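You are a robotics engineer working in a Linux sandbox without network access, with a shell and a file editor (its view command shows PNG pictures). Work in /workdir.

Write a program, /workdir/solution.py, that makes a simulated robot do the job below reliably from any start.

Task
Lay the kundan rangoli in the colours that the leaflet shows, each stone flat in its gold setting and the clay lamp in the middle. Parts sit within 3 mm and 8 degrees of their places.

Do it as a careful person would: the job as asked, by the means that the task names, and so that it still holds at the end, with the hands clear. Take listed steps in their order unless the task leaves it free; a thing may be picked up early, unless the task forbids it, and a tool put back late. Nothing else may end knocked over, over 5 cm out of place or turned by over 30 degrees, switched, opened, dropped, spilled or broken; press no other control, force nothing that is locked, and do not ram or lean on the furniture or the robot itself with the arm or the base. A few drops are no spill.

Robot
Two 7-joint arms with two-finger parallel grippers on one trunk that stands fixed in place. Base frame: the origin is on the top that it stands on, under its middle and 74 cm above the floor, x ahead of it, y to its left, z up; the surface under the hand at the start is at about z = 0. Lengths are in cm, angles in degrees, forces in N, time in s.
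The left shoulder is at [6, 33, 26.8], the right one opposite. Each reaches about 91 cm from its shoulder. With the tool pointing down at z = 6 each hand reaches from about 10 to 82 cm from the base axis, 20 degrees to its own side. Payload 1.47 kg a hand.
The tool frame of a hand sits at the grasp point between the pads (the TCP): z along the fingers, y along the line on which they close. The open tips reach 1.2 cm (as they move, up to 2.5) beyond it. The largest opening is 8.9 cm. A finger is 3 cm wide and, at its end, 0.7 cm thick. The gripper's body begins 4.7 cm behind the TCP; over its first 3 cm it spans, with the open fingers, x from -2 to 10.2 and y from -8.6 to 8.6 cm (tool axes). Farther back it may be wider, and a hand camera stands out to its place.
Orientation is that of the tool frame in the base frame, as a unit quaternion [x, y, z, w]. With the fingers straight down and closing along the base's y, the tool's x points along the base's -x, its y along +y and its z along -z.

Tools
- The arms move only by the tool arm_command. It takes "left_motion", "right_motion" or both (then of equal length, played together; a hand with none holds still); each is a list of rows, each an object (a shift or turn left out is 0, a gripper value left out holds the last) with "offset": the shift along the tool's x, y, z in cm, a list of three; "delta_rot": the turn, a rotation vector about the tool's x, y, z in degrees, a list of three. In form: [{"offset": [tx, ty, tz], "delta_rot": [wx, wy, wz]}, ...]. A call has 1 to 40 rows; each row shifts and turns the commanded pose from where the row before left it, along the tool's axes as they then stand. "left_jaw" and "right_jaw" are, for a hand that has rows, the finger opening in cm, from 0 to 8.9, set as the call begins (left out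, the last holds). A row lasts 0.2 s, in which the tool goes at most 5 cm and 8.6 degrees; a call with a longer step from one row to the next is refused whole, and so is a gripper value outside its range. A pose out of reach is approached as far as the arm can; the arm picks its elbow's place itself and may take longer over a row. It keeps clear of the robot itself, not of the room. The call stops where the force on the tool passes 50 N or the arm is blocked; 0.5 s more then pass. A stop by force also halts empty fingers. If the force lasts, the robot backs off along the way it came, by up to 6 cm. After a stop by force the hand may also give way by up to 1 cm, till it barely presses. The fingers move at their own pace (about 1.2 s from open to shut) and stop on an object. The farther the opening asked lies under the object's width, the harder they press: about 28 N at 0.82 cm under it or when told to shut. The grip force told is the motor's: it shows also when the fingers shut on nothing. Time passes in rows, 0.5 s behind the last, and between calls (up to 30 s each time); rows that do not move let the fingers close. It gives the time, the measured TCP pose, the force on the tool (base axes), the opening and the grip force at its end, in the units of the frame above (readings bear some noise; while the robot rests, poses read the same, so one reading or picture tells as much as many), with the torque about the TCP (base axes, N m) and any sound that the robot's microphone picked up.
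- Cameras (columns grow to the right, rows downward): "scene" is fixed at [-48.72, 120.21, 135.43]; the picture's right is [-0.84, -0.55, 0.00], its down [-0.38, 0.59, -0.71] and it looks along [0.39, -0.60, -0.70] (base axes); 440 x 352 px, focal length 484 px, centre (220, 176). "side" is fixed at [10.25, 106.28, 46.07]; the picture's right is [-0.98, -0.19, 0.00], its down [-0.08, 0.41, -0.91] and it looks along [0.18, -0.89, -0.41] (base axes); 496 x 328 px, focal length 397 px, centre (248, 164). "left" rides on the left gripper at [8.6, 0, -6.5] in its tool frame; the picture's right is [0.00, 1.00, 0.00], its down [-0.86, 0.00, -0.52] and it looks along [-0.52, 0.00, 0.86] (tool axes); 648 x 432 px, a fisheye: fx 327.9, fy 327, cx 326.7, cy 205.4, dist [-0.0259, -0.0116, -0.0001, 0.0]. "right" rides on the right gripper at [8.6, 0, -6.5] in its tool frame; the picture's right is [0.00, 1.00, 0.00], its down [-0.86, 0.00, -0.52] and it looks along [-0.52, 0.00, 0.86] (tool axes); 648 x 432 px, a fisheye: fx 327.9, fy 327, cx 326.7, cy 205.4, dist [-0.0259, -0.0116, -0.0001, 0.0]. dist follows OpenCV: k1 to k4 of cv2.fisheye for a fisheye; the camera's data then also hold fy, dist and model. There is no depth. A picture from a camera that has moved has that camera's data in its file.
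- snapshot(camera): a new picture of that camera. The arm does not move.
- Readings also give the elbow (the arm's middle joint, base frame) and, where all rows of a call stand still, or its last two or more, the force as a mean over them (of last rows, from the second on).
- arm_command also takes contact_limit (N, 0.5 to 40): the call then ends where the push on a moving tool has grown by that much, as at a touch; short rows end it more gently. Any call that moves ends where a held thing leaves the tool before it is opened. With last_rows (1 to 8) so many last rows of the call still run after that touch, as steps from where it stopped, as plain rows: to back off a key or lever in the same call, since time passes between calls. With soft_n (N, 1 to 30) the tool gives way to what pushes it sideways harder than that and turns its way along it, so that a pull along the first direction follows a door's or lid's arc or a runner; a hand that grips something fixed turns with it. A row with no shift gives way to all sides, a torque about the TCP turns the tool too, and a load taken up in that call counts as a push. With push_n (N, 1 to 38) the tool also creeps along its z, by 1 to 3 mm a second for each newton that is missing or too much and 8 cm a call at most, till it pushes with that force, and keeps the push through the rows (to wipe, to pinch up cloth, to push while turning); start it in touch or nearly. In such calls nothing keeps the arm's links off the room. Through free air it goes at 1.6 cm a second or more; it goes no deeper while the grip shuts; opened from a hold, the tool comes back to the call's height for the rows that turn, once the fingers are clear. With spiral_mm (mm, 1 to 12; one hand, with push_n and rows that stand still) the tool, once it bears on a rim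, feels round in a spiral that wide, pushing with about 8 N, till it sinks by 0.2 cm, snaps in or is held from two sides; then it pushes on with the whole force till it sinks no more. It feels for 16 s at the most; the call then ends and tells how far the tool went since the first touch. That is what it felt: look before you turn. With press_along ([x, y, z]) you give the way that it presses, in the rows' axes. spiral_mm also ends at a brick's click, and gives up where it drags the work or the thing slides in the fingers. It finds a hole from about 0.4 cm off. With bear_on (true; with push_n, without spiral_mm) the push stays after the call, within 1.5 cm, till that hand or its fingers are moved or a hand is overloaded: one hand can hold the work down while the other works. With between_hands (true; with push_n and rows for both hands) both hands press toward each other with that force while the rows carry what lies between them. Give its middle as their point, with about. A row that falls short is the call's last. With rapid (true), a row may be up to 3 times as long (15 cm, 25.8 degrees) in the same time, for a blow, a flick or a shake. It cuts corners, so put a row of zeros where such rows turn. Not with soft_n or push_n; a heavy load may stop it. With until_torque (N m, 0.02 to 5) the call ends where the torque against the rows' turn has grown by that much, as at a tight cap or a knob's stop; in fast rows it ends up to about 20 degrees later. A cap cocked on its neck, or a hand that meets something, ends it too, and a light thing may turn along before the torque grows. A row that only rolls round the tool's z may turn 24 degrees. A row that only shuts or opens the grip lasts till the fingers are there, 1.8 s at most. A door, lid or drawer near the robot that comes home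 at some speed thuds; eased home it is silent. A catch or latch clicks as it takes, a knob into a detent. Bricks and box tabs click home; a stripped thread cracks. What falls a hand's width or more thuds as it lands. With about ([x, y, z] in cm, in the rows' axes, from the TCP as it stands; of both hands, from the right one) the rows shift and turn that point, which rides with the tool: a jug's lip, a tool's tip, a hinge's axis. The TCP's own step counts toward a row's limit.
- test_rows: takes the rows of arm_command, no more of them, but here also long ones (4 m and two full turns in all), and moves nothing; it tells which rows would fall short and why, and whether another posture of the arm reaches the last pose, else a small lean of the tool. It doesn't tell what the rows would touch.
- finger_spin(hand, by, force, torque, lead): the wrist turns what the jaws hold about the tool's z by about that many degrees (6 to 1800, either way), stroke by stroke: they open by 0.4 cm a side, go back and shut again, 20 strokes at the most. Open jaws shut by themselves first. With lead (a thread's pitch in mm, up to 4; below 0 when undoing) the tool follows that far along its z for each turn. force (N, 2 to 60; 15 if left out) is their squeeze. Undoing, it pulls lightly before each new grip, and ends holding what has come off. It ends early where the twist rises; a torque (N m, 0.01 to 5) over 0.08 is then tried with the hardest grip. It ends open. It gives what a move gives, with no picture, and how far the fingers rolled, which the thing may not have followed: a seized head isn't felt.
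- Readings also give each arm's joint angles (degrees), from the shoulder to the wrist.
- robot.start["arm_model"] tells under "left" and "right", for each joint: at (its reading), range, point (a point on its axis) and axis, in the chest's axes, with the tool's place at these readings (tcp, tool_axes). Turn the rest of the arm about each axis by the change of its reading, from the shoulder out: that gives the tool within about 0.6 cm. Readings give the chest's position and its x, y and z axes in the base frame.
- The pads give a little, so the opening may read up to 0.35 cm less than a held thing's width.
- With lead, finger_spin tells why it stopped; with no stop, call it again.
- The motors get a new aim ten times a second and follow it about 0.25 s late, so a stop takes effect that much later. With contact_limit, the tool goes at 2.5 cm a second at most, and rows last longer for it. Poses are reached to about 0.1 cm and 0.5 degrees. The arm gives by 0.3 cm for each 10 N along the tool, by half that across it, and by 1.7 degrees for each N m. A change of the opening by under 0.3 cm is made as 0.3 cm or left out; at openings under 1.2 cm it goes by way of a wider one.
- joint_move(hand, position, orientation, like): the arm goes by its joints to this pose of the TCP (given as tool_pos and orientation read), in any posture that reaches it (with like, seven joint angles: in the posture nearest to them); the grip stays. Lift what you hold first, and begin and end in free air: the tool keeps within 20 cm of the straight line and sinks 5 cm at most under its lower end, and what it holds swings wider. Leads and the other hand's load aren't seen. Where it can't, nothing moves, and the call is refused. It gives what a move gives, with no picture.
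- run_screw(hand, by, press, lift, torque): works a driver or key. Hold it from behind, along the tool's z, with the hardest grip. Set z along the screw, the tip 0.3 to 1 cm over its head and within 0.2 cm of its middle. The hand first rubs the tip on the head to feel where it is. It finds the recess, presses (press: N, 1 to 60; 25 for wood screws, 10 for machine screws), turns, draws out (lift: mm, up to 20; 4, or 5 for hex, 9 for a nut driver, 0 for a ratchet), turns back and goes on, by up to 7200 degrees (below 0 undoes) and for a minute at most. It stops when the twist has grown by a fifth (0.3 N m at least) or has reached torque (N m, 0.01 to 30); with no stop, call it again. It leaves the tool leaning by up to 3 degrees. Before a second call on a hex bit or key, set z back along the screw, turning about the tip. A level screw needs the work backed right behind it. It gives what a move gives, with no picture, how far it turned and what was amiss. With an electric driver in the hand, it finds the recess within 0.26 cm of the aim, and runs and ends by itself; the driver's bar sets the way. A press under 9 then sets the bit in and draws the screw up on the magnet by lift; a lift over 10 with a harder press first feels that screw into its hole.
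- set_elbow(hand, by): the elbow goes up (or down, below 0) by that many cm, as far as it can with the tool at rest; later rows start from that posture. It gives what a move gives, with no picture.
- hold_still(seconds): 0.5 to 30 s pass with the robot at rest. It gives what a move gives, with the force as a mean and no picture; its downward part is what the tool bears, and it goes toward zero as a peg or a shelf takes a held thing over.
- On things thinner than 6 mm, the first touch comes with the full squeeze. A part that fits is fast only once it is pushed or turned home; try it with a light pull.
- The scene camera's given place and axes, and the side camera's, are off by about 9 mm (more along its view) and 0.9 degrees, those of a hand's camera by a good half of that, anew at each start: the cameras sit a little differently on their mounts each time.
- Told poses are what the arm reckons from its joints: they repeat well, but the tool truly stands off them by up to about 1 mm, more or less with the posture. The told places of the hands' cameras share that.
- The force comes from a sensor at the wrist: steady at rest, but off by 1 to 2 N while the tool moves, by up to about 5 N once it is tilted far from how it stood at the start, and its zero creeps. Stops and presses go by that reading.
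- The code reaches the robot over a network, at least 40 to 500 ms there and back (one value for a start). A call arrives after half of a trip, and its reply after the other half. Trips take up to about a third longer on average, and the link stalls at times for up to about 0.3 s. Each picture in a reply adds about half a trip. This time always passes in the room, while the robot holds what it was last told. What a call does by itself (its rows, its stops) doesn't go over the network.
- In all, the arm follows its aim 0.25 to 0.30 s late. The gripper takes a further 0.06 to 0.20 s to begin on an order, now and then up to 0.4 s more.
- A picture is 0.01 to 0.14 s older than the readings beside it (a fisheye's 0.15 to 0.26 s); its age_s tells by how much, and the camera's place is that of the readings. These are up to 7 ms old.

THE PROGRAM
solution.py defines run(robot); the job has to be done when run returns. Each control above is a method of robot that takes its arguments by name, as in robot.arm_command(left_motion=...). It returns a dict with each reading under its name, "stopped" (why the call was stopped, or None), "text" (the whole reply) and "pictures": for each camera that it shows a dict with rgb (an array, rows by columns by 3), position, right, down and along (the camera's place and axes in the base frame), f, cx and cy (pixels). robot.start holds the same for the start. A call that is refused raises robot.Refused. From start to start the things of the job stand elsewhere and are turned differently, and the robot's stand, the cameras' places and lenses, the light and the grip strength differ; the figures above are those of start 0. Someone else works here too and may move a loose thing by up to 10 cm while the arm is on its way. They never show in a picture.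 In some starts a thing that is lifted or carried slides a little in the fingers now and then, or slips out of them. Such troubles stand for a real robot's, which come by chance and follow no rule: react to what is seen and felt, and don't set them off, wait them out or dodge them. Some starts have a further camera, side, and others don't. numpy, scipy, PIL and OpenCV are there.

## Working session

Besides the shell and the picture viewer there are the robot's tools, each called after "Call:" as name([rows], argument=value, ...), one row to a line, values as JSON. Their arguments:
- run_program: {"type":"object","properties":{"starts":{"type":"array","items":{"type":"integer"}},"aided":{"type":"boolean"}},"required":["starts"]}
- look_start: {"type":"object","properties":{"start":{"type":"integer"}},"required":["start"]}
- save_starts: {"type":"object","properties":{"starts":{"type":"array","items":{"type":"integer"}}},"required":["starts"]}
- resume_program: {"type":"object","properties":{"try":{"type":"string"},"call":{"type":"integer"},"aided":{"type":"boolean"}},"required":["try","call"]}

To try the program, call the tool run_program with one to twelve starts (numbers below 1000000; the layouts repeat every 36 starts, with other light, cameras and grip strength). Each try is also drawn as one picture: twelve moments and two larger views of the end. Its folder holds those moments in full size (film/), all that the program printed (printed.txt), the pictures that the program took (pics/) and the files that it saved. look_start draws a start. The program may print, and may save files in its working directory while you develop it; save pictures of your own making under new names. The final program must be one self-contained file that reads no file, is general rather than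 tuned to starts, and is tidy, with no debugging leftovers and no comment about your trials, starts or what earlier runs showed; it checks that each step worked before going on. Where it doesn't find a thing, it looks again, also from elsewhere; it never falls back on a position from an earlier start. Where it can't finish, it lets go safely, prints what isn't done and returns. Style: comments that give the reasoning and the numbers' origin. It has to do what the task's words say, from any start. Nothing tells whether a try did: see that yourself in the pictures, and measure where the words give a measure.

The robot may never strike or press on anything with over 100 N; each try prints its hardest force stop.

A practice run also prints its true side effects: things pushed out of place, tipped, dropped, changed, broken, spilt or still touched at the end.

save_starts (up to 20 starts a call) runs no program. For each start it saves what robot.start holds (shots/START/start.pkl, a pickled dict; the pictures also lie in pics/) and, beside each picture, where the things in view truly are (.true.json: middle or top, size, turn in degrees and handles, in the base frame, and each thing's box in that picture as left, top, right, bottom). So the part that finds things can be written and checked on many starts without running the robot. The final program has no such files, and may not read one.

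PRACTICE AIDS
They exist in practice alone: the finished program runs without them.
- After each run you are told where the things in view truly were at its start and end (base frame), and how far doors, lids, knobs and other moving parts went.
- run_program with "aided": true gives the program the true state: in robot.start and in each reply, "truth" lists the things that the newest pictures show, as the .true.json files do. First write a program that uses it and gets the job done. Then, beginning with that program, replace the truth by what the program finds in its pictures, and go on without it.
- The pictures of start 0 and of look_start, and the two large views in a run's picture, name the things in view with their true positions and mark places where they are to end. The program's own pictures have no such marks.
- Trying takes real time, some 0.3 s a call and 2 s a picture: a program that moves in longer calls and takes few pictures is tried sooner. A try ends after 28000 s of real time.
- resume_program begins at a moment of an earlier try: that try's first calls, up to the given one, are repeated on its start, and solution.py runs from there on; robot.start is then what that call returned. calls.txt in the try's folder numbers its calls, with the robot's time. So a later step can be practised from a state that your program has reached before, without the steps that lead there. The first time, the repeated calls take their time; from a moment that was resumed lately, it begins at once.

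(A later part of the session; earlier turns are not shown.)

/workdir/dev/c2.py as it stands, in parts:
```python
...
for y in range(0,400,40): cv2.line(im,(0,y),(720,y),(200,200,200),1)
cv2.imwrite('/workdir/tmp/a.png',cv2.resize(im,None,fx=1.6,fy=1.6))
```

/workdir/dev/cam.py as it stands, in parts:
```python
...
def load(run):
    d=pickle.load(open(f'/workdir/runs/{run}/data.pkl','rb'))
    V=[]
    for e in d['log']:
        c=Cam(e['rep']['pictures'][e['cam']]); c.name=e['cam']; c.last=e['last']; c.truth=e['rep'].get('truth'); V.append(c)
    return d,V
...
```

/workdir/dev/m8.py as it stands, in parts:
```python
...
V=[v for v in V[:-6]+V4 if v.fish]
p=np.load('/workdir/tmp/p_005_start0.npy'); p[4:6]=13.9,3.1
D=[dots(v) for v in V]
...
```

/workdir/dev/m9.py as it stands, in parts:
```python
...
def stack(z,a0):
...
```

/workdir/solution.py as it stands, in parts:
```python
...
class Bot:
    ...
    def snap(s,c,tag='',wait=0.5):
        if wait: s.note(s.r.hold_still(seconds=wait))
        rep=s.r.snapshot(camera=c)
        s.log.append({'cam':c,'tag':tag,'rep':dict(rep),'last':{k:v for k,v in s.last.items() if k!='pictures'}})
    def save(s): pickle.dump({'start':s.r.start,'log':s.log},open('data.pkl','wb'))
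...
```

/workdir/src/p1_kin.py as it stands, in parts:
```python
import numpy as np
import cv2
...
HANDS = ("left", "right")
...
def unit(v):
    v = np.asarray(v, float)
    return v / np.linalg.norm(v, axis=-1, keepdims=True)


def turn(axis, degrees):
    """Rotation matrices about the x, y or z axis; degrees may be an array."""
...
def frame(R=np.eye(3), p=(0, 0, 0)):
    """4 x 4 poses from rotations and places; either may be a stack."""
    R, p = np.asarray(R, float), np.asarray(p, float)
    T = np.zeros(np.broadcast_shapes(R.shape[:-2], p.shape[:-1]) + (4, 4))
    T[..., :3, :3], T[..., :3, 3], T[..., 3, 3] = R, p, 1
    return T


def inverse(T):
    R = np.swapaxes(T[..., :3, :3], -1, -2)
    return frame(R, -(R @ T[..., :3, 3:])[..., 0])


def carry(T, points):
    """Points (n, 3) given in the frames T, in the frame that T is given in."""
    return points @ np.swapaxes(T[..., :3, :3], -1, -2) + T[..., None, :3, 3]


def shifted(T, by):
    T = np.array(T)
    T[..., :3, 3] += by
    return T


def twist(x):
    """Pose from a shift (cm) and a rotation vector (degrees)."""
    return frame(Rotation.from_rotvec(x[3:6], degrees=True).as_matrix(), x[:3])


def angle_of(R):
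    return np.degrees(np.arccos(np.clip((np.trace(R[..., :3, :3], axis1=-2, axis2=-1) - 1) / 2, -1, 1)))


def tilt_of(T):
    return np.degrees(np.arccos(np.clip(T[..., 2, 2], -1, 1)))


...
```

```bash
cd /workdir; cat > src/p3_view.py <<'E'


# ---------------------------------------------------------------------------------------------
# Pictures. Only the hand cameras are used: they come close, and they can be calibrated.
# ---------------------------------------------------------------------------------------------
class Lens:
    """How a hand camera differs from what is told of it."""

    def __init__(self):
        self.fix = np.zeros(10)  # mount shift (cm) and turn (degrees); focal share, cx, cy, k1
        self.grey = np.ones(3)   # the mat's colour, which is taken as neutral


class View:
    def __init__(self, picture, lens):
        self.picture, self.lens = picture, lens
        axes = np.array([picture["right"], picture["down"], picture["along"]]).T
        self.told = frame(Rotation.from_matrix(axes).as_matrix(), picture["position"])
        self.size = np.array(picture["rgb"].shape[1::-1])
        self.correct(lens.fix)

    def correct(self, fix, nudge=np.eye(4)):
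        self.pose = self.told @ twist(fix) @ nudge
        self.eye = self.pose[:3, 3]
        self.focal = np.array([self.picture["f"], self.picture["fy"]]) * (1 + fix[6])
        self.centre = np.array([self.picture["cx"], self.picture["cy"]]) + fix[7:9]
        self.bend = [*self.picture["dist"][:0:-1], self.picture["dist"][0] + fix[9], 1]

    @cached_property
    def colours(self):
        return (self.picture["rgb"] / self.lens.grey).astype(np.float32)

    def project(self, P):
        q = (P - self.eye) @ self.pose[:3, :3]
        r = np.hypot(q[..., 0], q[..., 1]) + 1e-12
        angle = np.minimum(np.arctan2(r, q[..., 2]), 1.4)
        return q[..., :2] * (angle * np.polyval(self.bend, angle ** 2) / r)[..., None] * self.focal + self.centre

    def rays(self, pixels):
        xy = (pixels - self.centre) / self.focal
        r = angle = np.linalg.norm(xy, axis=-1, keepdims=True) + 1e-12
        for _ in range(8):
            angle = r / np.polyval(self.bend, angle ** 2)
        return np.concatenate([np.sin(angle) * xy / r, np.cos(angle)], -1) @ self.pose[:3, :3].T

    def on_level(self, pixels, z):
        """Where the rays meet the height z; those that miss it end far away."""
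        rays = self.rays(pixels)
        return self.eye + rays * ((z - self.eye[2]) / np.minimum(rays[..., 2:], -1e-3))

    def holds(self, pixels, margin=4):
        """The fisheye's circle of 320 px cuts off the picture's corners."""
        return ((pixels > margin).all(-1) & (pixels < self.size - 1 - margin).all(-1)
                & (np.linalg.norm(pixels - self.centre, axis=-1) < 320 - margin))

    def sample(self, pixels):
        """Colours at a grid (rows, columns, 2) of pixel positions."""
        return cv2.remap(self.colours, pixels.astype(np.float32), None, cv2.INTER_LINEAR)


# Hue range (degrees) of each part once the mat is made grey, and about half of its saturation.
# The wooden top has a hue of 33 and a saturation under 0.23.
TINTS = {"pink": (-62, -19, 0.22), "red": (-19, 7, 0.33), "orange": (7, 33, 0.42),
         "yellow": (38, 62, 0.42), "green": (105, 185, 0.24), "blue": (205, 255, 0.30),
         "clay": (2, 33, 0.36), "wax": (38, 66, 0.20)}


def hue_and_saturation(colours):
    # The 6 grey levels added keep the grain of dark places from passing for colour.
    hsv = cv2.cvtColor(colours + np.float32(6), cv2.COLOR_RGB2HSV)
    return (hsv[..., 0] + 90) % 360 - 90, hsv[..., 1]


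def likeness(colours, tint):
    """From 0 to 1, how well each pixel has the tint; 0.5 is the border."""
    hue, saturation = hue_and_saturation(colours)
    low, high, least = TINTS[tint]
    within = 0.5 + np.minimum(hue - low, high - hue) / 8
    return np.clip(np.minimum(within, 0.5 + 1.4 * (saturation / least - 1)), 0, 1)


def solve(residuals, x, rounds=5, soft=None):
    """Gauss-Newton. residuals(x) gives (measurements, priors), both in standard deviations; with
    soft, measurements count less and less beyond that many. Returns x and its covariance."""
    x = np.array(x, float)
    for _ in range(rounds):
        measured, priors = residuals(x)
        r = np.concatenate([measured, priors])
        J = np.stack([(np.concatenate(residuals(x + d)) - r) / 1e-4 for d in 1e-4 * np.eye(len(x))], 1)
        weight = np.ones(len(r))
        if soft:
            weight[:len(measured)] = 1 / (1 + (measured / soft) ** 2)
        covariance = np.linalg.inv(J.T * weight @ J + 1e-6 * np.eye(len(x)))
        x -= covariance @ (J.T * weight) @ r
    return x, covariance
E
cat > src/p4_parts.py <<'E'


# ---------------------------------------------------------------------------------------------
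# The parts, and their poses from their outlines. A part's frame has its origin in the middle of
# its underside, x along its length and z up.
# ---------------------------------------------------------------------------------------------
class Shape:
    def __init__(self, name, outline, tiers, period, flats):
        """tiers: (height, scale of the outline); period: the turn that maps it onto itself;
        flats: directions of the normals of its pairs of parallel walls."""
        self.name, self.outline, self.period, self.flats = name, np.array(outline), period, flats
        self.corners = np.array([(s * x, s * y, z) for z, s in tiers for x, y in outline])
        self.height = tiers[-1][0]
        self.middle = np.array([0, 0, self.height / 2])
        self.radius = np.linalg.norm(self.corners - self.middle, axis=1).max()


def regular(n, radius):
    return radius * turn("z", np.arange(n) * 360 / n)[:, :2, 0]


# Sizes as measured with the calibrated hand cameras: upright walls under a crown of two steps.
CROWN = ((0, 1), (1.4, 1), (1.8, 0.75), (2.0, 0.4))
DROP_SIDE = [(1.57, 1.05), (0.12, 1.65), (-1.42, 1.65), (-2.45, 0.95)]
DROP = Shape("drop", [(2.75, 0), *DROP_SIDE, (-2.75, 0), *[(x, -y) for x, y in DROP_SIDE[::-1]]],
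             CROWN, 360, [90])
DIAMOND = Shape("diamond", [(2.3, 0), (0, 1.5), (-2.3, 0), (0, -1.5)], CROWN, 180, [56.9, 123.1])
OCTAGON = Shape("octagon", regular(8, 1.35), CROWN, 45, 22.5 + 45 * np.arange(4))
LAMP = Shape("lamp", regular(36, 1.0), ((0, 2.12), (1.7, 2.6), (2.4, 2.68)), 10, [90])
SHAPE_OF = {"clay": LAMP, "red": DROP, "green": DROP, "orange": DIAMOND, "blue": DIAMOND,
            "pink": OCTAGON, "yellow": OCTAGON}


def centre_of(shape, pose):
    return pose[..., :3, :3] @ shape.middle + pose[..., :3, 3]


def moved(shape, pose, x):
    """The pose after a shift and a turn about the part's middle, both along the base's axes."""
    about = frame(p=centre_of(shape, pose))
    return about @ twist(x) @ inverse(about) @ pose


def facing(direction):
    """Two unit vectors square to a direction, as rows."""
    a = unit(np.cross(direction, np.eye(3)[np.argmin(np.abs(direction))]))
    return np.array([a, np.cross(unit(direction), a)])


def blob_planes(view, tint, near):
    """Normals of 32 planes through the camera that touch the coloured patch nearest to a point."""
    half, n = SHAPE_OF[tint].radius + 2.5, 161
    axes, steps = facing(near - view.eye), np.linspace(-half, half, n)
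    P = near + steps[None, :, None] * axes[0] + steps[:, None, None] * axes[1]
    pixels = view.project(P)
    colours = cv2.GaussianBlur(view.sample(pixels), (0, 0), 1)
    mask = likeness(colours, tint) > 0.5
    if tint == "clay":
        mask |= likeness(colours, "wax") > 0.5
    mask = cv2.morphologyEx(mask.astype(np.uint8), cv2.MORPH_OPEN, np.ones((3, 3)))
    count, labels = cv2.connectedComponents(mask)
    nearness = np.exp(-((P - near) ** 2).sum(-1) / 6) * (2 * half / n) ** 2
    areas = np.bincount(labels.ravel(), nearness.ravel())[1:]
    if count < 2 or areas.max() < 0.5:
        return None
    patch = labels == 1 + areas.argmax()
    if not view.holds(pixels[patch]).all():
        return None
    outward = regular(32, 1.0) @ axes
    touching = P[patch][(P[patch] @ outward.T).argmax(0)]
    return unit(np.cross(np.cross(touching - view.eye, outward), touching - view.eye))


@cache
def attitudes(shape):
    """All the ways that a part can lie, about 12 degrees apart."""
    found = []
    for tilt in range(0, 181, 12):
        for toward in np.linspace(0, 360, 1 + int(30 * np.sin(np.radians(tilt))), endpoint=False):
            lean = turn("z", toward) @ turn("y", tilt) @ turn("z", -toward)
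            found.append(lean @ turn("z", np.arange(0, shape.period, 11.25)))
    return np.concatenate(found)


def rough_poses(views, tint, near, count=5):
    """Unlike poses that fit the patches in two or more views, the best first. With the attitude
    given, each touching plane is linear in the part's place, so all attitudes can be tried."""
    shape = SHAPE_OF[tint]
    seen = [(view.eye, blob_planes(view, tint, near)) for view in views]
    seen = [(eye, planes) for eye, planes in seen if planes is not None]
    if len(seen) < 2:
        return []
    normals = np.vstack([planes for _, planes in seen])
    offsets = np.concatenate([planes @ eye for eye, planes in seen])
    R = attitudes(shape)
    wanted = offsets - ((normals @ R).astype(np.float32) @ shape.corners.T.astype(np.float32)).max(-1)
    places = wanted @ np.linalg.pinv(normals).T
    misfit = np.abs(places @ normals.T - wanted).mean(1)
    poses = []
    for i in np.argsort(misfit)[:400]:
        pose = frame(R[i], places[i])
        if len(poses) < count and all(turn_between(shape, pose, other) > 30 for other in poses):
            poses.append(pose)
    return poses


def turn_between(shape, a, b):
    """The least turn from one pose to another, given the part's symmetry."""
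    return angle_of(a[:3, :3].T @ b[:3, :3] @ turn("z", np.arange(0, 360, shape.period))).min()


def outline_of(view, shape, pose):
    """Points on the part's outline (in its frame), their pixels and the outward normals there."""
    rays = carry(pose, shape.corners) - view.eye
    sight = unit(rays.mean(0))
    flat = rays @ facing(sight).T / (rays @ sight)[:, None]
    ring = cv2.convexHull(flat.astype(np.float32), returnPoints=False).ravel()
    points, along = [], []
    for i, j in zip(ring, np.roll(ring, -1)):
        a, b = shape.corners[i], shape.corners[j]
        if shape is LAMP and abs(a[2] - b[2]) > 1:
            continue  # the lamp's waist lies inside its hull
        n = int(np.linalg.norm(flat[i] - flat[j]) * view.focal[0] / 3 + 0.5)  # one per 3 px
        points += [a + (b - a) * (k + 0.5) / n for k in range(n)]
        along += [unit(b - a)] * n
    points, along = np.reshape(points, (-1, 3)), np.reshape(along, (-1, 3))
    pixels = view.project(carry(pose, points))
    normals = unit(view.project(carry(pose, points + 0.01 * along)) - pixels)[:, ::-1] * [1, -1]
    normals *= np.sign(((pixels - view.project(centre_of(shape, pose))) * normals).sum(1))[:, None]
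    inside = view.holds(pixels, 8)
    return points[inside], pixels[inside], normals[inside]


def edge_offsets(view, tint, pixels, normals, reach):
    """How far out (px) along each normal the tint ends, and from 0 to 1 how clearly."""
    t = np.arange(-reach - 4, reach + 4.1, 0.5)
    sideways = normals[:, None, ::-1] * [1, -1]
    line = pixels[:, None] + t[:, None] * normals[:, None]
    colours = sum(view.sample(line + k * sideways) for k in (-1, 0, 1)) / 3
    total = np.cumsum(likeness(colours, tint), 1)
    middle = np.arange(8, len(t) - 8)
    step = (total[:, middle - 1] - total[:, middle - 7] - total[:, middle + 6] + total[:, middle]) / 6
    best = (step * (1 - 0.3 * (t[middle] / reach) ** 2)).argmax(1)
    rows = np.arange(len(pixels))
    # Colours mix linearly across a blurred edge. Measured square to the ground's own colour, the
    # mix is blind to shadows, and its integral is the edge's place to a fraction of a pixel.
    window = colours[rows[:, None], middle[best][:, None] + np.arange(-8, 9)]
    inner, ground = window[:, 2:5].mean(1), unit(window[:, 13:].mean(1) + 8)
    contrast = inner - (inner * ground).sum(1, keepdims=True) * ground
    share = (window[:, 4:13] * contrast[:, None]).sum(-1) / ((contrast ** 2).sum(1, keepdims=True) + 1e-6)
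    offsets = t[middle[best]] - 2.25 + 0.5 * np.clip(share, 0, 1).sum(1)
    clear = np.clip(2.5 * step[rows, best] - 0.6, 0, 1) * np.clip(np.linalg.norm(contrast, axis=1) / 12, 0, 1)
    return offsets, clear


def fit_outline(views, tint, pose, prior=None, reaches=(7, 4, 2.5)):
    """Refines a pose on the part's edges in the views; prior(pose) may add residuals. Returns the
    pose and the share of the outline that has an edge within a pixel."""
    shape = SHAPE_OF[tint]
    for reach in reaches:
        edges = []
        for view in views:
            points, pixels, normals = outline_of(view, shape, pose)
            if len(points):
                offsets, clear = edge_offsets(view, tint, pixels, normals, reach)
                edges.append((view, points, normals, (pixels * normals).sum(1) + offsets, clear))
        if not edges:
            return pose, 0.0
        clear = np.concatenate([edge[4] for edge in edges])

        def misses(T):
            return np.concatenate([(view.project(carry(T, points)) * normals).sum(1) - found
                                   for view, points, normals, found, _ in edges])

        def residuals(x):
            T = moved(shape, pose, x)
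            steady = x / [2, 2, 2, 20, 20, 20]  # holds what the views leave open
            return misses(T) * clear / 0.6, np.concatenate([steady, prior(T) if prior else []])
        pose = moved(shape, pose, solve(residuals, np.zeros(6), 3, soft=reach / 3)[0])
    return pose, float(np.mean((clear > 0.2) * np.exp(-(misses(pose) / 1.2) ** 4)))
E
sed -i 's/^import numpy as np$/from functools import cache, cached_property\n\nimport cv2\nimport numpy as np/; /^import cv2$/{x;s/^/x/;/^x$/{x;d};x}' src/p1_kin.py; sed -i '/least_squares/d' src/p1_kin.py; head -8 src/p1_kin.py
cat > build.sh <<'E'
#!/bin/bash
cd /workdir; cat src/p*.py > dev/lib.py
[ "$1" = sol ] && cp dev/lib.py solution.py
[ "$1" = dbg ] && cat dev/lib.py dev/hooks.py > solution.py
true
E
chmod +x build.sh; ./build.sh
cat > dev/dv.py <<'E'
from lib import *
import pickle,sys
np.set_printoptions(suppress=True,precision=2,linewidth=170)
def grid(ims,cols):
    H=max(i.shape[0] for i in ims);W=max(i.shape[1] for i in ims); M=np.zeros(((len(ims)+cols-1)//cols*H,cols*W,3),np.uint8)
    for k,i in enumerate(ims): M[k//cols*H:k//cols*H+i.shape[0],k%cols*W:k%cols*W+i.shape[1]]=i
    return M
def save(name,rgb): cv2.imwrite('/workdir/tmp/'+name,rgb[...,::-1])
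def show(v,tint,pose,out=260,edges=True,text=''):
    sh=SHAPE_OF[tint]; c=v.project(centre_of(sh,pose)); h=(sh.radius+.8)*328/np.linalg.norm(centre_of(sh,pose)-v.eye); k=out/(2*h)
    g=np.linspace(-h,h,out); uv=np.stack(np.meshgrid(g,g),-1)+c
    im=cv2.remap(v.picture['rgb'],uv.astype(np.float32),None,cv2.INTER_CUBIC); im=(255*(im/255.)**.75).astype(np.uint8)
    p,px,n=outline_of(v,sh,pose)
    if len(p):
        o,cl=edge_offsets(v,tint,px,n,2.5)
        for a,b,w in zip(px,px+n*o[:,None],cl):
            cv2.circle(im,tuple(((a-c+h)*k*16).astype(int)),12,(0,255,255),-1,cv2.LINE_AA,4)
            if edges and w>.2: cv2.circle(im,tuple(((b-c+h)*k*16).astype(int)),8,(255,0,255),-1,cv2.LINE_AA,4)
    cv2.putText(im,text,(3,14),0,.45,(255,255,255))
    return im
def old():
    d=pickle.load(open('/workdir/runs/005_start0/data.pkl','rb')); p=np.load('/workdir/tmp/p_005_start0.npy'); L={h:Lens() for h in HANDS}
    L['left'].fix=p[6:16]; L['right'].fix=p[16:26]; L['left'].grey=np.array([1.2,.99,.81]); L['right'].grey=np.array([1.2,.99,.81]); V=[]
    for e in d['log']:
        if e['cam'] in L: v=View(e['rep']['pictures'][e['cam']],L[e['cam']]); v.tag=e['tag']; v.hand=e['cam']; V.append(v)
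    return V,L
def pp(sh,T): return '%s tilt %.1f yaw %.1f'%(centre_of(sh,T),tilt_of(T),np.degrees(np.arctan2(T[1,0],T[0,0])))
E
cat > dev/s1.py <<'E'
from dv import *
import time
V,L=old(); ims=[]
for h in HANDS:
    v=[v for v in V if v.tag=='plate' and v.hand==h][0]; c=v.sample(v.project(np.array([[[x,y,.9] for x in range(22,48,2)] for y in (-1,34)]))).reshape(-1,3)*L[h].grey; L[h].grey=np.median(c/c.mean(1,keepdims=True),0); print(L[h].grey)
for tag,X,t in (('drop',[37.3,37.1,1.9],'green'),('oct2',[46.2,43.7,1.9],'yellow'),('dia',[50.1,52.1,1.9],'blue'),('lamp',[31.1,-15.7,2.1],'clay')):
    W=[v for v in V if v.tag==tag][:6]; t0=time.time(); out=[]
    for T in rough_poses(W,t,np.array(X)+.5):
        F,s=fit_outline(W,t,T); print(tag,pp(SHAPE_OF[t],T),'->',pp(SHAPE_OF[t],F),round(s,2)); out.append((s,F))
    print(time.time()-t0); F=max(out,key=lambda a:a[0])[1]
    ims+=[show(v,t,F) for v in W]
save('a.png',grid(ims,6))
E
cd dev; python3 s1.py
```

```text
from functools import cache, cached_property

import cv2
import numpy as np
from scipy.spatial.transform import Rotation

HANDS = ("left", "right")
UP = np.array([0.0, 0.0, 1.0])
[1.22 1.   0.78]
[1.23 0.99 0.77]
drop [37.47 37.16  1.46] tilt 180.0 yaw -168.8 -> [37.44 37.11  1.48] tilt 177.9 yaw -171.5 0.61
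drop [37.48 37.16  2.01] tilt 0.0 yaw -168.8 -> [37.46 37.1   2.04] tilt 2.8 yaw -171.6 0.6
drop [37.48 37.37  1.8 ] tilt 48.0 yaw -171.2 -> [37.41 37.37  1.93] tilt 48.8 yaw -171.8 0.3
drop [37.53 37.    1.93] tilt 36.0 yaw -178.1 -> [37.55 36.94  1.98] tilt 31.2 yaw -175.6 0.29
drop [37.48 37.3   1.48] tilt 144.0 yaw -171.0 -> [37.47 37.24  1.52] tilt 144.5 yaw -172.3 0.25
0.7089793682098389
oct2 [46.24 43.79  1.54] tilt 168.0 yaw 94.3 -> [46.28 43.77  1.54] tilt 177.2 yaw 95.2 0.71
oct2 [46.34 43.77  1.99] tilt 12.0 yaw 0.0 -> [46.31 43.75  2.  ] tilt 8.4 yaw 5.5 0.69
oct2 [46.25 43.79  2.  ] tilt 12.0 yaw 23.1 -> [46.3  43.75  2.  ] tilt 4.6 yaw 9.5 0.61
oct2 [46.07 43.74  1.8 ] tilt 72.0 yaw -13.2 -> [46.09 43.73  1.83] tilt 72.6 yaw 4.7 0.51
oct2 [46.38 43.58  1.85] tilt 60.0 yaw 21.6 -> [46.35 43.59  1.82] tilt 61.4 yaw 15.3 0.49
0.2533745765686035
dia [50.16 52.19  2.07] tilt 0.0 yaw 90.0 -> [50.18 52.18  2.04] tilt 1.3 yaw 88.4 0.71
dia [50.16 52.19  1.54] tilt 180.0 yaw 90.0 -> [50.15 52.19  1.6 ] tilt 178.9 yaw 88.4 0.68
dia [50.02 52.19  2.02] tilt 36.0 yaw 90.0 -> [50.16 52.19  2.03] tilt 5.0 yaw 89.2 0.65
dia [50.33 52.19  1.59] tilt 144.0 yaw 90.0 -> [50.19 52.2   1.57] tilt 173.5 yaw 90.3 0.61
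dia [50.28 52.19  2.02] tilt 36.0 yaw 90.0 -> [50.18 52.15  2.02] tilt 14.4 yaw 90.4 0.45
0.33046770095825195
lamp [ 31.06 -15.71   2.09] tilt 0.0 yaw 0.0 -> [ 31.09 -15.68   2.1 ] tilt 1.9 yaw -8.9 0.53
lamp [ 31.19 -15.69   2.66] tilt 168.0 yaw -128.1 -> [ 31.29 -15.57   2.71] tilt 161.5 yaw -127.5 0.27
lamp [ 30.94 -15.82   2.68] tilt 156.0 yaw -122.4 -> [ 30.88 -15.85   2.83] tilt 150.4 yaw -120.4 0.3
lamp [ 31.01 -15.86   2.13] tilt 36.0 yaw -5.0 -> [ 31.07 -15.88   2.26] tilt 32.8 yaw 4.4 0.25
lamp [ 31.26 -15.83   2.59] tilt 144.0 yaw 94.0 -> [ 31.29 -15.92   2.84] tilt 149.9 yaw 85.5 0.28
0.27494215965270996
```

View /workdir/tmp/a.png

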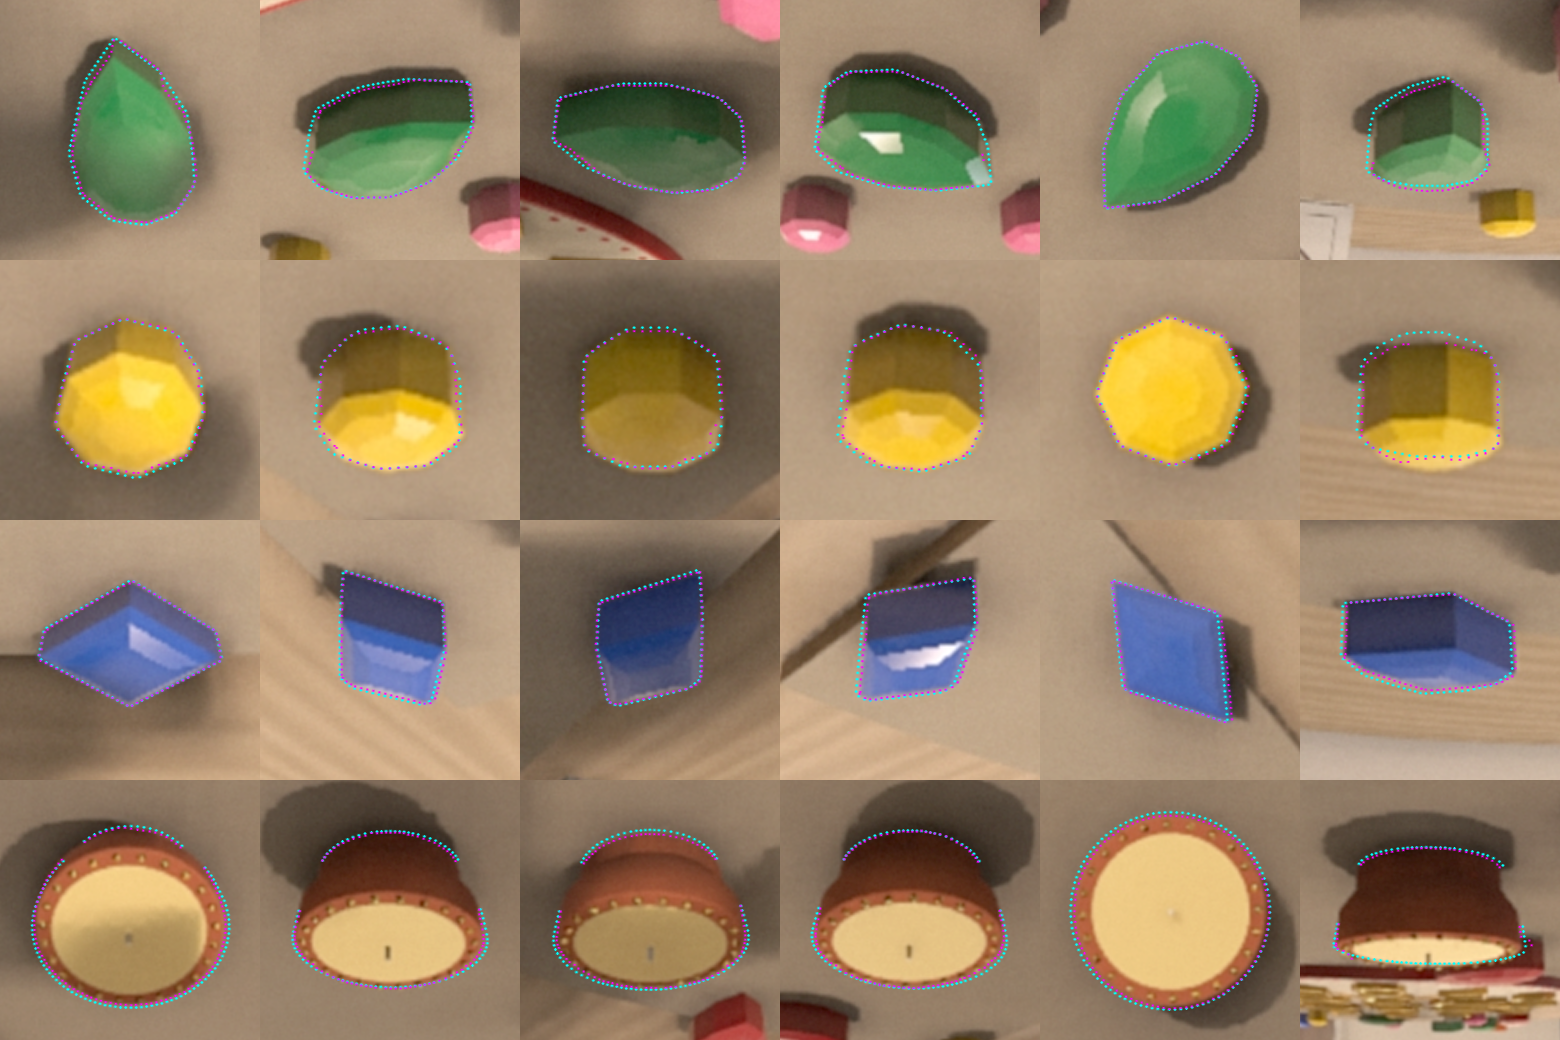

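```bash
cd /workdir/dev; cat > s2.py <<'E'
from dv import *
from scipy.optimize import least_squares
V,L=old(); L['left'].grey=np.array([1.22,1,.78]); L['right'].grey=np.array([1.23,.99,.77]); ims=[]
def mk(tag,p):
    if tag=='lamp': return Shape('lamp',regular(36,1.),((0,p[0]),(p[1],p[2]),(p[3],p[4])),10,[90])
    tiers=((0,1),(p[0],1),(p[1],p[2]),(2.0,p[3])); q=p[4:]
    if tag=='oct2': return Shape('o',regular(8,q[0]),tiers,45,[])
    if tag=='dia': return Shape('d',[(q[0],0),(0,q[1]),(-q[0],0),(0,-q[1])],tiers,180,[])
    side=[(q[1],q[2]),(q[3],q[4]),(q[5],q[6]),(q[7],q[8])]; s=Shape('dr',[(q[0],0),*side,(-q[0],0),*[(x,-y) for x,y in side[::-1]]],tiers,360,[])
    s.corners[20:30,0]+=q[9]*(1-p[2]); s.corners[30:,0]+=q[9]*(1-p[3]); return s
def edges(v,sh,T,n):
    C=sh.corners; e=inverse(T)[:3]@np.r_[v.eye,1]; nt=len(C)//n; out=[]
    def vis(t,i):
        if t<0: return e[2]<0
        if t>=nt-1: return e[2]>C[-1,2]
        a,b,c=C[t*n+i%n],C[t*n+(i+1)%n],C[(t+1)*n+i%n]; return np.cross(b-a,c-a)@(e-a)>0
    for t in range(nt):
        for i in range(n):
            f=vis(t-1,i),vis(t,i)
            if any(f): out.append((t*n+i,t*n+(i+1)%n,all(f)))
            if t<nt-1:
                f=vis(t,i-1),vis(t,i)
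                if any(f): out.append((t*n+i,(t+1)*n+i,all(f)))
    return out
import lib
for tag,X,t,p,n in (('drop',[37.3,37.1,1.9],'green',[1.3,1.75,.75,.4,2.75,1.57,1.05,.12,1.65,-1.42,1.65,-2.45,.95,0],10),('oct2',[46.2,43.7,1.9],'yellow',[1.3,1.75,.75,.4,1.35],8),('dia',[50.1,52.1,1.9],'blue',[1.3,1.75,.75,.4,2.3,1.5],4),('lamp',[31.1,-15.7,2.1],'clay',[2.1,1.7,2.55,2.4,2.6],36)):
    W=[v for v in V if v.tag==tag]; p=np.array(p,float); T0=frame(turn('z',{'drop':-171.5,'oct2':-38,'dia':-91,'lamp':0}[tag]),np.array(X)*[1,1,0]+[.1,.05,.95]); m=len(p); x=np.r_[p,np.zeros(4+3*len(W))]
    def Tof(x,i): return shifted(T0@frame(turn('z',x[m+3]*10)),x[m:m+3]+x[m+4+3*i:m+7+3*i])
    for reach in (5,4,3,2.5,2,2,1.5):
        sh=mk(tag,x[:m]); M=[]
        for i,v in enumerate(W):
            T=Tof(x,i); P=carry(T,sh.corners); px=v.project(P); c=v.project(centre_of(sh,T)); rows=[]
            for a,b,inner in edges(v,sh,T,n):
                if tag=='lamp' and (inner or abs(a-b)==n or (36<=a<72 and P[a,2]<0)): continue
                k=int(np.linalg.norm(px[a]-px[b])/3+.5)
                rows+=[(a,b,(j+.5)/k,inner) for j in range(k)]
            r=np.array(rows); a,b=r[:,0].astype(int),r[:,1].astype(int); u=r[:,2:3]; inner=r[:,3]>0
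            q=v.project(P[a]*(1-u)+P[b]*u); nn=unit(px[b]-px[a])[:,::-1]*[1,-1]; nn*=np.sign(((q-c)*nn).sum(1))[:,None]
            o,cl=edge_offsets(v,t,q,nn,max(reach,2))
            tt=np.arange(-reach-1,reach+1.01,.25); ln=q[:,None]+tt[:,None]*nn[:,None]; lum=np.log(sum(v.sample(ln+k*nn[:,None,::-1]*[1,-1]) for k in (-1,0,1)).sum(-1)+30)
            g=np.abs(lum[:,6:]-lum[:,:-6]); j=g.argmax(1); gi=g.max(1); oi=tt[3:-3][j]; ci=np.clip((gi-.02)/.06,0,1)*(j>0)*(j<g.shape[1]-1)*(reach<4.5)
            o=np.where(inner,oi,o); cl=np.where(inner,ci,cl); M.append((v,a,b,u,nn,(q*nn).sum(1)+o,cl,inner))
        def res(x):
            sh=mk(tag,x[:m]); r=[]
            for i,(v,a,b,u,nn,f,cl,_) in enumerate(M):
                P=carry(Tof(x,i),sh.corners); r.append(((v.project(P[a]*(1-u)+P[b]*u)*nn).sum(1)-f)*cl)
            return np.concatenate(r+[x[m+4:]/.04,(x[:m]-p)*.5])
        s=least_squares(res,x,loss='cauchy',f_scale=reach/3); x=s.x
    print(tag,np.round(x[:m],3).tolist(),x[m:m+4],'med',np.median(np.abs(s.fun[s.fun!=0])).round(2)); print(x[m+4:].reshape(-1,3).T)
    sh=mk(tag,x[:m])
    for i,v in enumerate(W[:6]):
        T=Tof(x,i); c=v.project(centre_of(sh,T)); h=(sh.radius+.4)*328/np.linalg.norm(centre_of(sh,T)-v.eye); k=130/h; g=np.linspace(-h,h,260)
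        im=cv2.remap(v.picture['rgb'],(np.stack(np.meshgrid(g,g),-1)+c).astype(np.float32),None,cv2.INTER_CUBIC); im=(255*(im/255.)**.75).astype(np.uint8); px=v.project(carry(T,sh.corners))
        for a,b,_ in edges(v,sh,T,n):
            for e in (a,b): cv2.circle(im,tuple(((px[e]-c+h)*k*16).astype(int)),18,(255,0,255),-1,cv2.LINE_AA,4)
        ims.append(im)
save('a.png',grid(ims,6))
E
python3 s2.py
```

```text
drop [1.479, 1.806, 0.781, 0.419, 2.981, 1.644, 1.155, 0.038, 1.793, -1.472, 1.788, -2.675, 1.022, -0.189] [ 0.67  0.84 -0.75  0.04] med 0.22
[[ 0.07 -0.   -0.   -1.42 -0.67  0.82]
 [-0.87  0.23 -1.95  0.   -0.94 -0.31]
 [-0.38  0.    0.   -0.   -0.43  0.37]]
oct2 [1.379, 1.402, 1.033, 0.402, 1.341] [0.02 0.03 0.03 0.  ] med 0.29
[[-0.    0.   -0.   -0.11  0.01  0.18]
 [-0.02  0.1   0.01  0.   -0.04  0.11]
 [-0.01 -0.02  0.1   0.01  0.    0.04]]
dia [1.389, 1.688, 0.786, 0.204, 2.315, 1.514] [0.01 0.02 0.06 0.03] med 0.21
[[-0.    0.   -0.01 -0.15  0.01  0.08]
 [ 0.    0.17 -0.    0.   -0.05  0.15]
 [ 0.   -0.03  0.08 -0.01  0.22  0.01]]
lamp [2.076, 1.391, 2.538, 2.321, 2.588] [-0.08 -0.06  0.02 -0.08] med 0.17
[[-0.05 -0.01  0.01  0.01 -0.01 -0.    0.02]
 [ 0.02 -0.   -0.   -0.01 -0.    0.01 -0.01]
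 [-0.01  0.   -0.   -0.01  0.11  0.01  0.12]]
```

View /workdir/tmp/a.png

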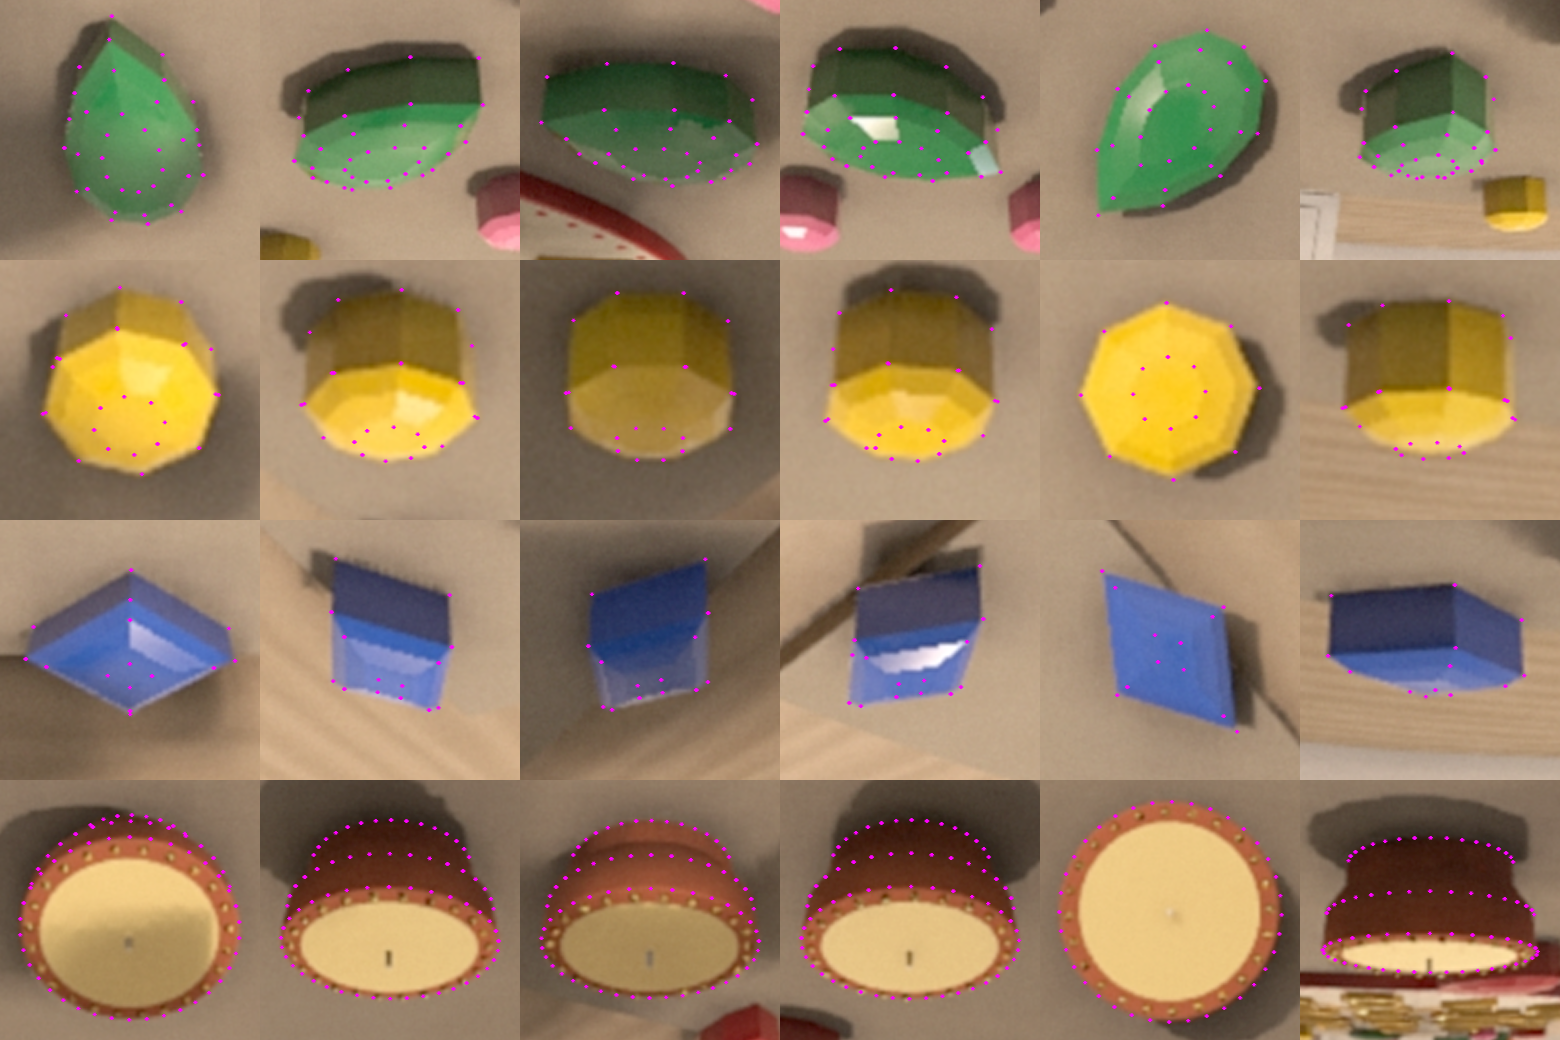

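```bash
cd /workdir/dev; python3 - <<'E'
s=open('s2.py').read()
s=s.replace("s=least_squares(res,x,loss='cauchy',f_scale=reach/3); x=s.x","x=solve(res,x,4,soft=reach/4)[0]")
s=s.replace("return np.concatenate(r+[x[m+4:]/.04,(x[:m]-p)*.5])","return np.concatenate(r),np.r_[x[m+4:]/.05,(x[:m]-p)*np.where((np.arange(m)==4)&(tag!='lamp'),1000,5)]")
s=s.replace("np.median(np.abs(s.fun[s.fun!=0])).round(2)","np.median(np.abs(res(x)[0][res(x)[0]!=0])).round(2)")
s=s.replace("[1.3,1.75,.75,.4,","[1.4,1.75,.78,.45,").replace("*(reach<4.5)","*(reach<2.7)")
open('s2.py','w').write(s)
E
python3 s2.py
```

```text
drop [1.357, 1.651, 0.782, 0.268, 2.75, 1.529, 1.062, 0.056, 1.65, -1.346, 1.651, -2.454, 0.952, -0.122] [ 0.02 -0.02  0.15  0.04] med 0.23
[[-0.03 -0.02  0.04 -0.05  0.03  0.02]
 [ 0.02  0.03 -0.   -0.06 -0.05  0.06]
 [-0.02 -0.01 -0.01 -0.04  0.05  0.03]]
oct2 [1.371, 1.668, 0.782, 0.369, 1.35] [-0.01  0.02  0.13  0.02] med 0.26
[[-0.01 -0.03  0.02 -0.04  0.03  0.01]
 [-0.02  0.02  0.01 -0.04 -0.02  0.04]
 [-0.01 -0.03  0.01 -0.04  0.03  0.03]]
dia [1.379, 1.673, 0.785, 0.184, 2.3, 1.514] [-0.04  0.03  0.14  0.03] med 0.22
[[ 0.01 -0.02  0.03 -0.05  0.05 -0.02]
 [-0.01  0.04  0.02 -0.06 -0.05  0.07]
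 [-0.   -0.02  0.03 -0.03  0.04 -0.01]]
lamp [2.08, 1.614, 2.569, 2.312, 2.604] [-0.08 -0.05  0.02 -0.14] med 0.17
[[-0.04 -0.    0.02  0.   -0.01 -0.    0.03]
 [ 0.02  0.01 -0.01 -0.01 -0.    0.01 -0.01]
 [-0.03 -0.   -0.01 -0.01  0.02  0.01  0.02]]
```

View /workdir/tmp/a.png

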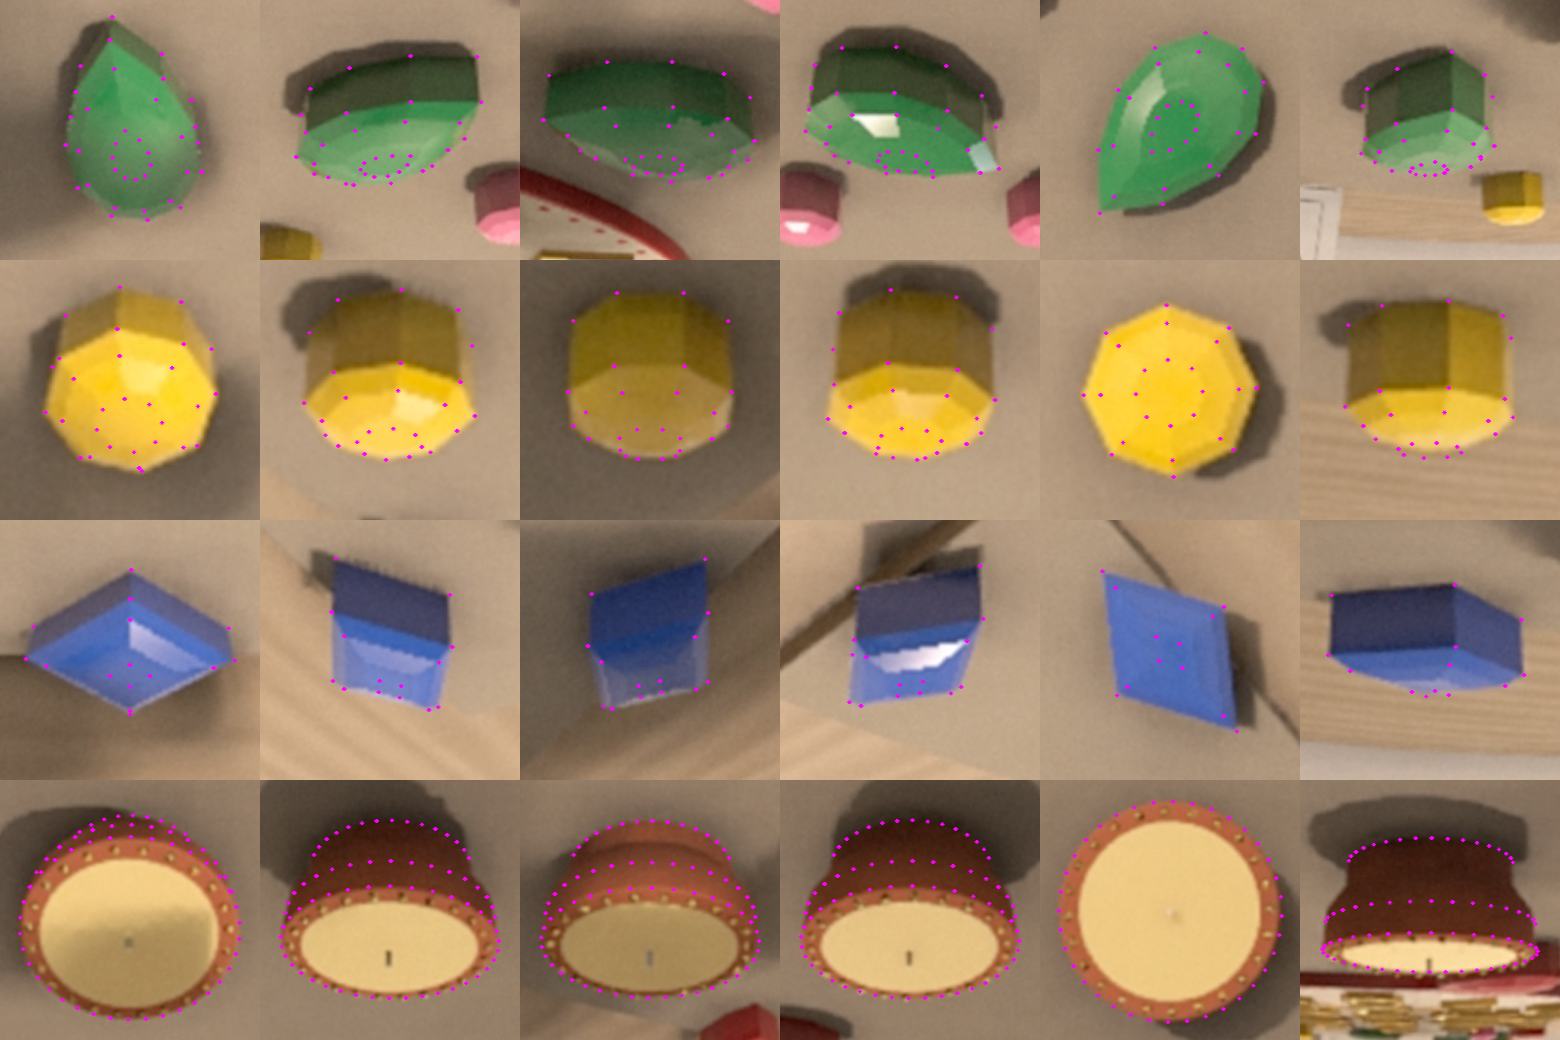

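```bash
cd /workdir/dev; python3 - <<'E'
s=open('s2.py').read()
s=s.replace("(2.0,p[3]))","(p[3],0.48))").replace("1.75,.78,.45,","1.67,.78,1.87,").replace("q[9]*(1-p[3])","q[9]*.52")
open('s2.py','w').write(s)
E
python3 s2.py; cat > s3.py <<'E'
from dv import *
import json,glob
ims=[]
for f in sorted(glob.glob('/workdir/shots/*/pics/000_*.true.json')):
    if 'scene' in f or 'side' in f: continue
    for t in json.load(open(f))['things']:
        l,u,r,b=t['box']
        if t['tilt']>60 and l>5 and u>0 and r<640 and b<300:
            im=cv2.imread(f.replace('.true.json','.png'))[...,::-1]; c=((l+r)/2,(u+b)/2); p=cv2.getRectSubPix(np.ascontiguousarray(im),(60,60),c); ims.append(cv2.resize(p,(240,240),interpolation=cv2.INTER_CUBIC)); print(f,t)
save('b.png',grid(ims,6))
E
python3 s3.py
```

```text
drop [1.352, 1.645, 0.781, 1.885, 2.75, 1.534, 1.061, 0.058, 1.651, -1.345, 1.651, -2.449, 0.955, -0.142] [ 0.02 -0.02  0.15  0.04] med 0.24
[[-0.03 -0.02  0.04 -0.04  0.03  0.02]
 [ 0.02  0.03  0.   -0.06 -0.05  0.06]
 [-0.03 -0.   -0.01 -0.04  0.05  0.03]]
oct2 [1.366, 1.662, 0.784, 1.88, 1.35] [-0.01  0.02  0.14  0.01] med 0.26
[[-0.01 -0.03  0.02 -0.03  0.03  0.01]
 [-0.02  0.02  0.01 -0.04 -0.02  0.04]
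 [-0.   -0.03  0.01 -0.03  0.03  0.03]]
dia [1.376, 1.672, 0.786, 1.848, 2.3, 1.514] [-0.04  0.03  0.14  0.03] med 0.23
[[ 0.01 -0.02  0.03 -0.05  0.05 -0.02]
 [-0.01  0.04  0.02 -0.06 -0.05  0.07]
 [-0.   -0.02  0.03 -0.03  0.03 -0.01]]
lamp [2.08, 1.614, 2.569, 2.312, 2.604] [-0.08 -0.05  0.02 -0.14] med 0.17
[[-0.04 -0.    0.02  0.   -0.01 -0.    0.03]
 [ 0.02  0.01 -0.01 -0.01 -0.    0.01 -0.01]
 [-0.03 -0.   -0.01 -0.01  0.02  0.01  0.02]]Traceback (most recent call last):
  File "/workdir/dev/s3.py", line 7, in <module>
    l,u,r,b=t['box']
            ~^^^^^^^
KeyError: 'box'
```

View /workdir/tmp/b.png

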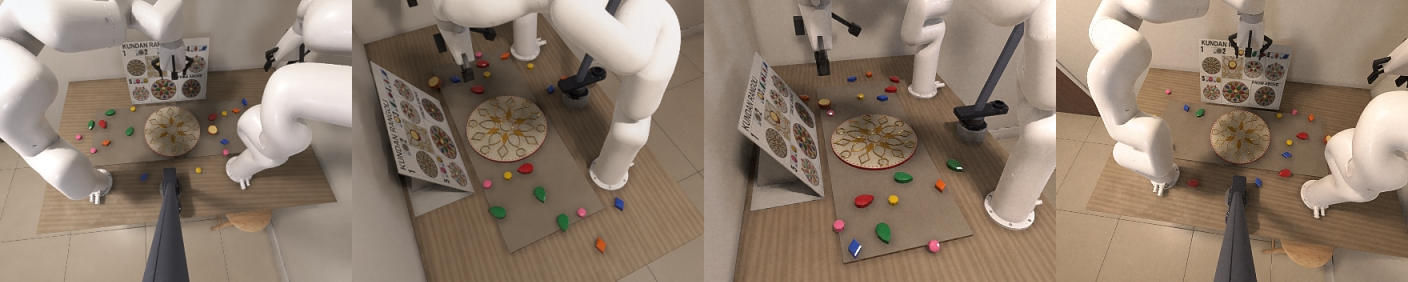

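```bash
cd /workdir/dev; sed -i "s/l,u,r,b=t\['box'\]/l,u,r,b=t.get('box',[0,0,0,0])/; s/print(f,t)/print(f[15:],t['name'],t['centre'],t['size'],t['yaw'],t['tilt'],t['foot_top_z'])/" s3.py; python3 s3.py
```

```text
11/pics/000_left.true.json diamond stone [52.8, -28.3, 1.3] [4.6, 3.0, 2.0] 81.0 90 [-1.3, 3.8]
11/pics/000_right.true.json diamond stone [52.8, -28.3, 1.3] [4.6, 3.0, 2.0] 81.0 90 [-1.3, 3.8]
12/pics/000_left.true.json octagon stone [29.4, 50.1, 1.3] [2.7, 2.7, 2.0] -179.0 90 [-0.5, 3.0]
13/pics/000_left.true.json diamond stone [43.4, -31.8, 1.3] [4.6, 3.0, 2.0] -159.0 90 [-1.3, 3.8]
13/pics/000_right.true.json diamond stone [43.4, -31.8, 1.3] [4.6, 3.0, 2.0] -159.0 90 [-1.3, 3.8]
34/pics/000_left.true.json octagon stone [29.6, 60.1, 1.3] [2.7, 2.7, 2.0] -9.0 90 [-0.5, 3.0]
4/pics/000_left.true.json diamond stone [53.4, -18.1, 1.3] [4.6, 3.0, 2.0] -69.0 90 [-1.3, 3.8]
4/pics/000_right.true.json diamond stone [53.4, -18.1, 1.3] [4.6, 3.0, 2.0] -69.0 90 [-1.3, 3.8]
8/pics/000_left.true.json octagon stone [29.2, -46.5, 1.3] [2.7, 2.7, 2.0] -11.0 90 [-0.5, 3.0]
9/pics/000_left.true.json diamond stone [53.1, -26.3, 1.3] [4.6, 3.0, 2.0] 113.0 90 [-1.3, 3.8]
9/pics/000_right.true.json diamond stone [53.1, -26.3, 1.3] [4.6, 3.0, 2.0] 113.0 90 [-1.3, 3.8]
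```

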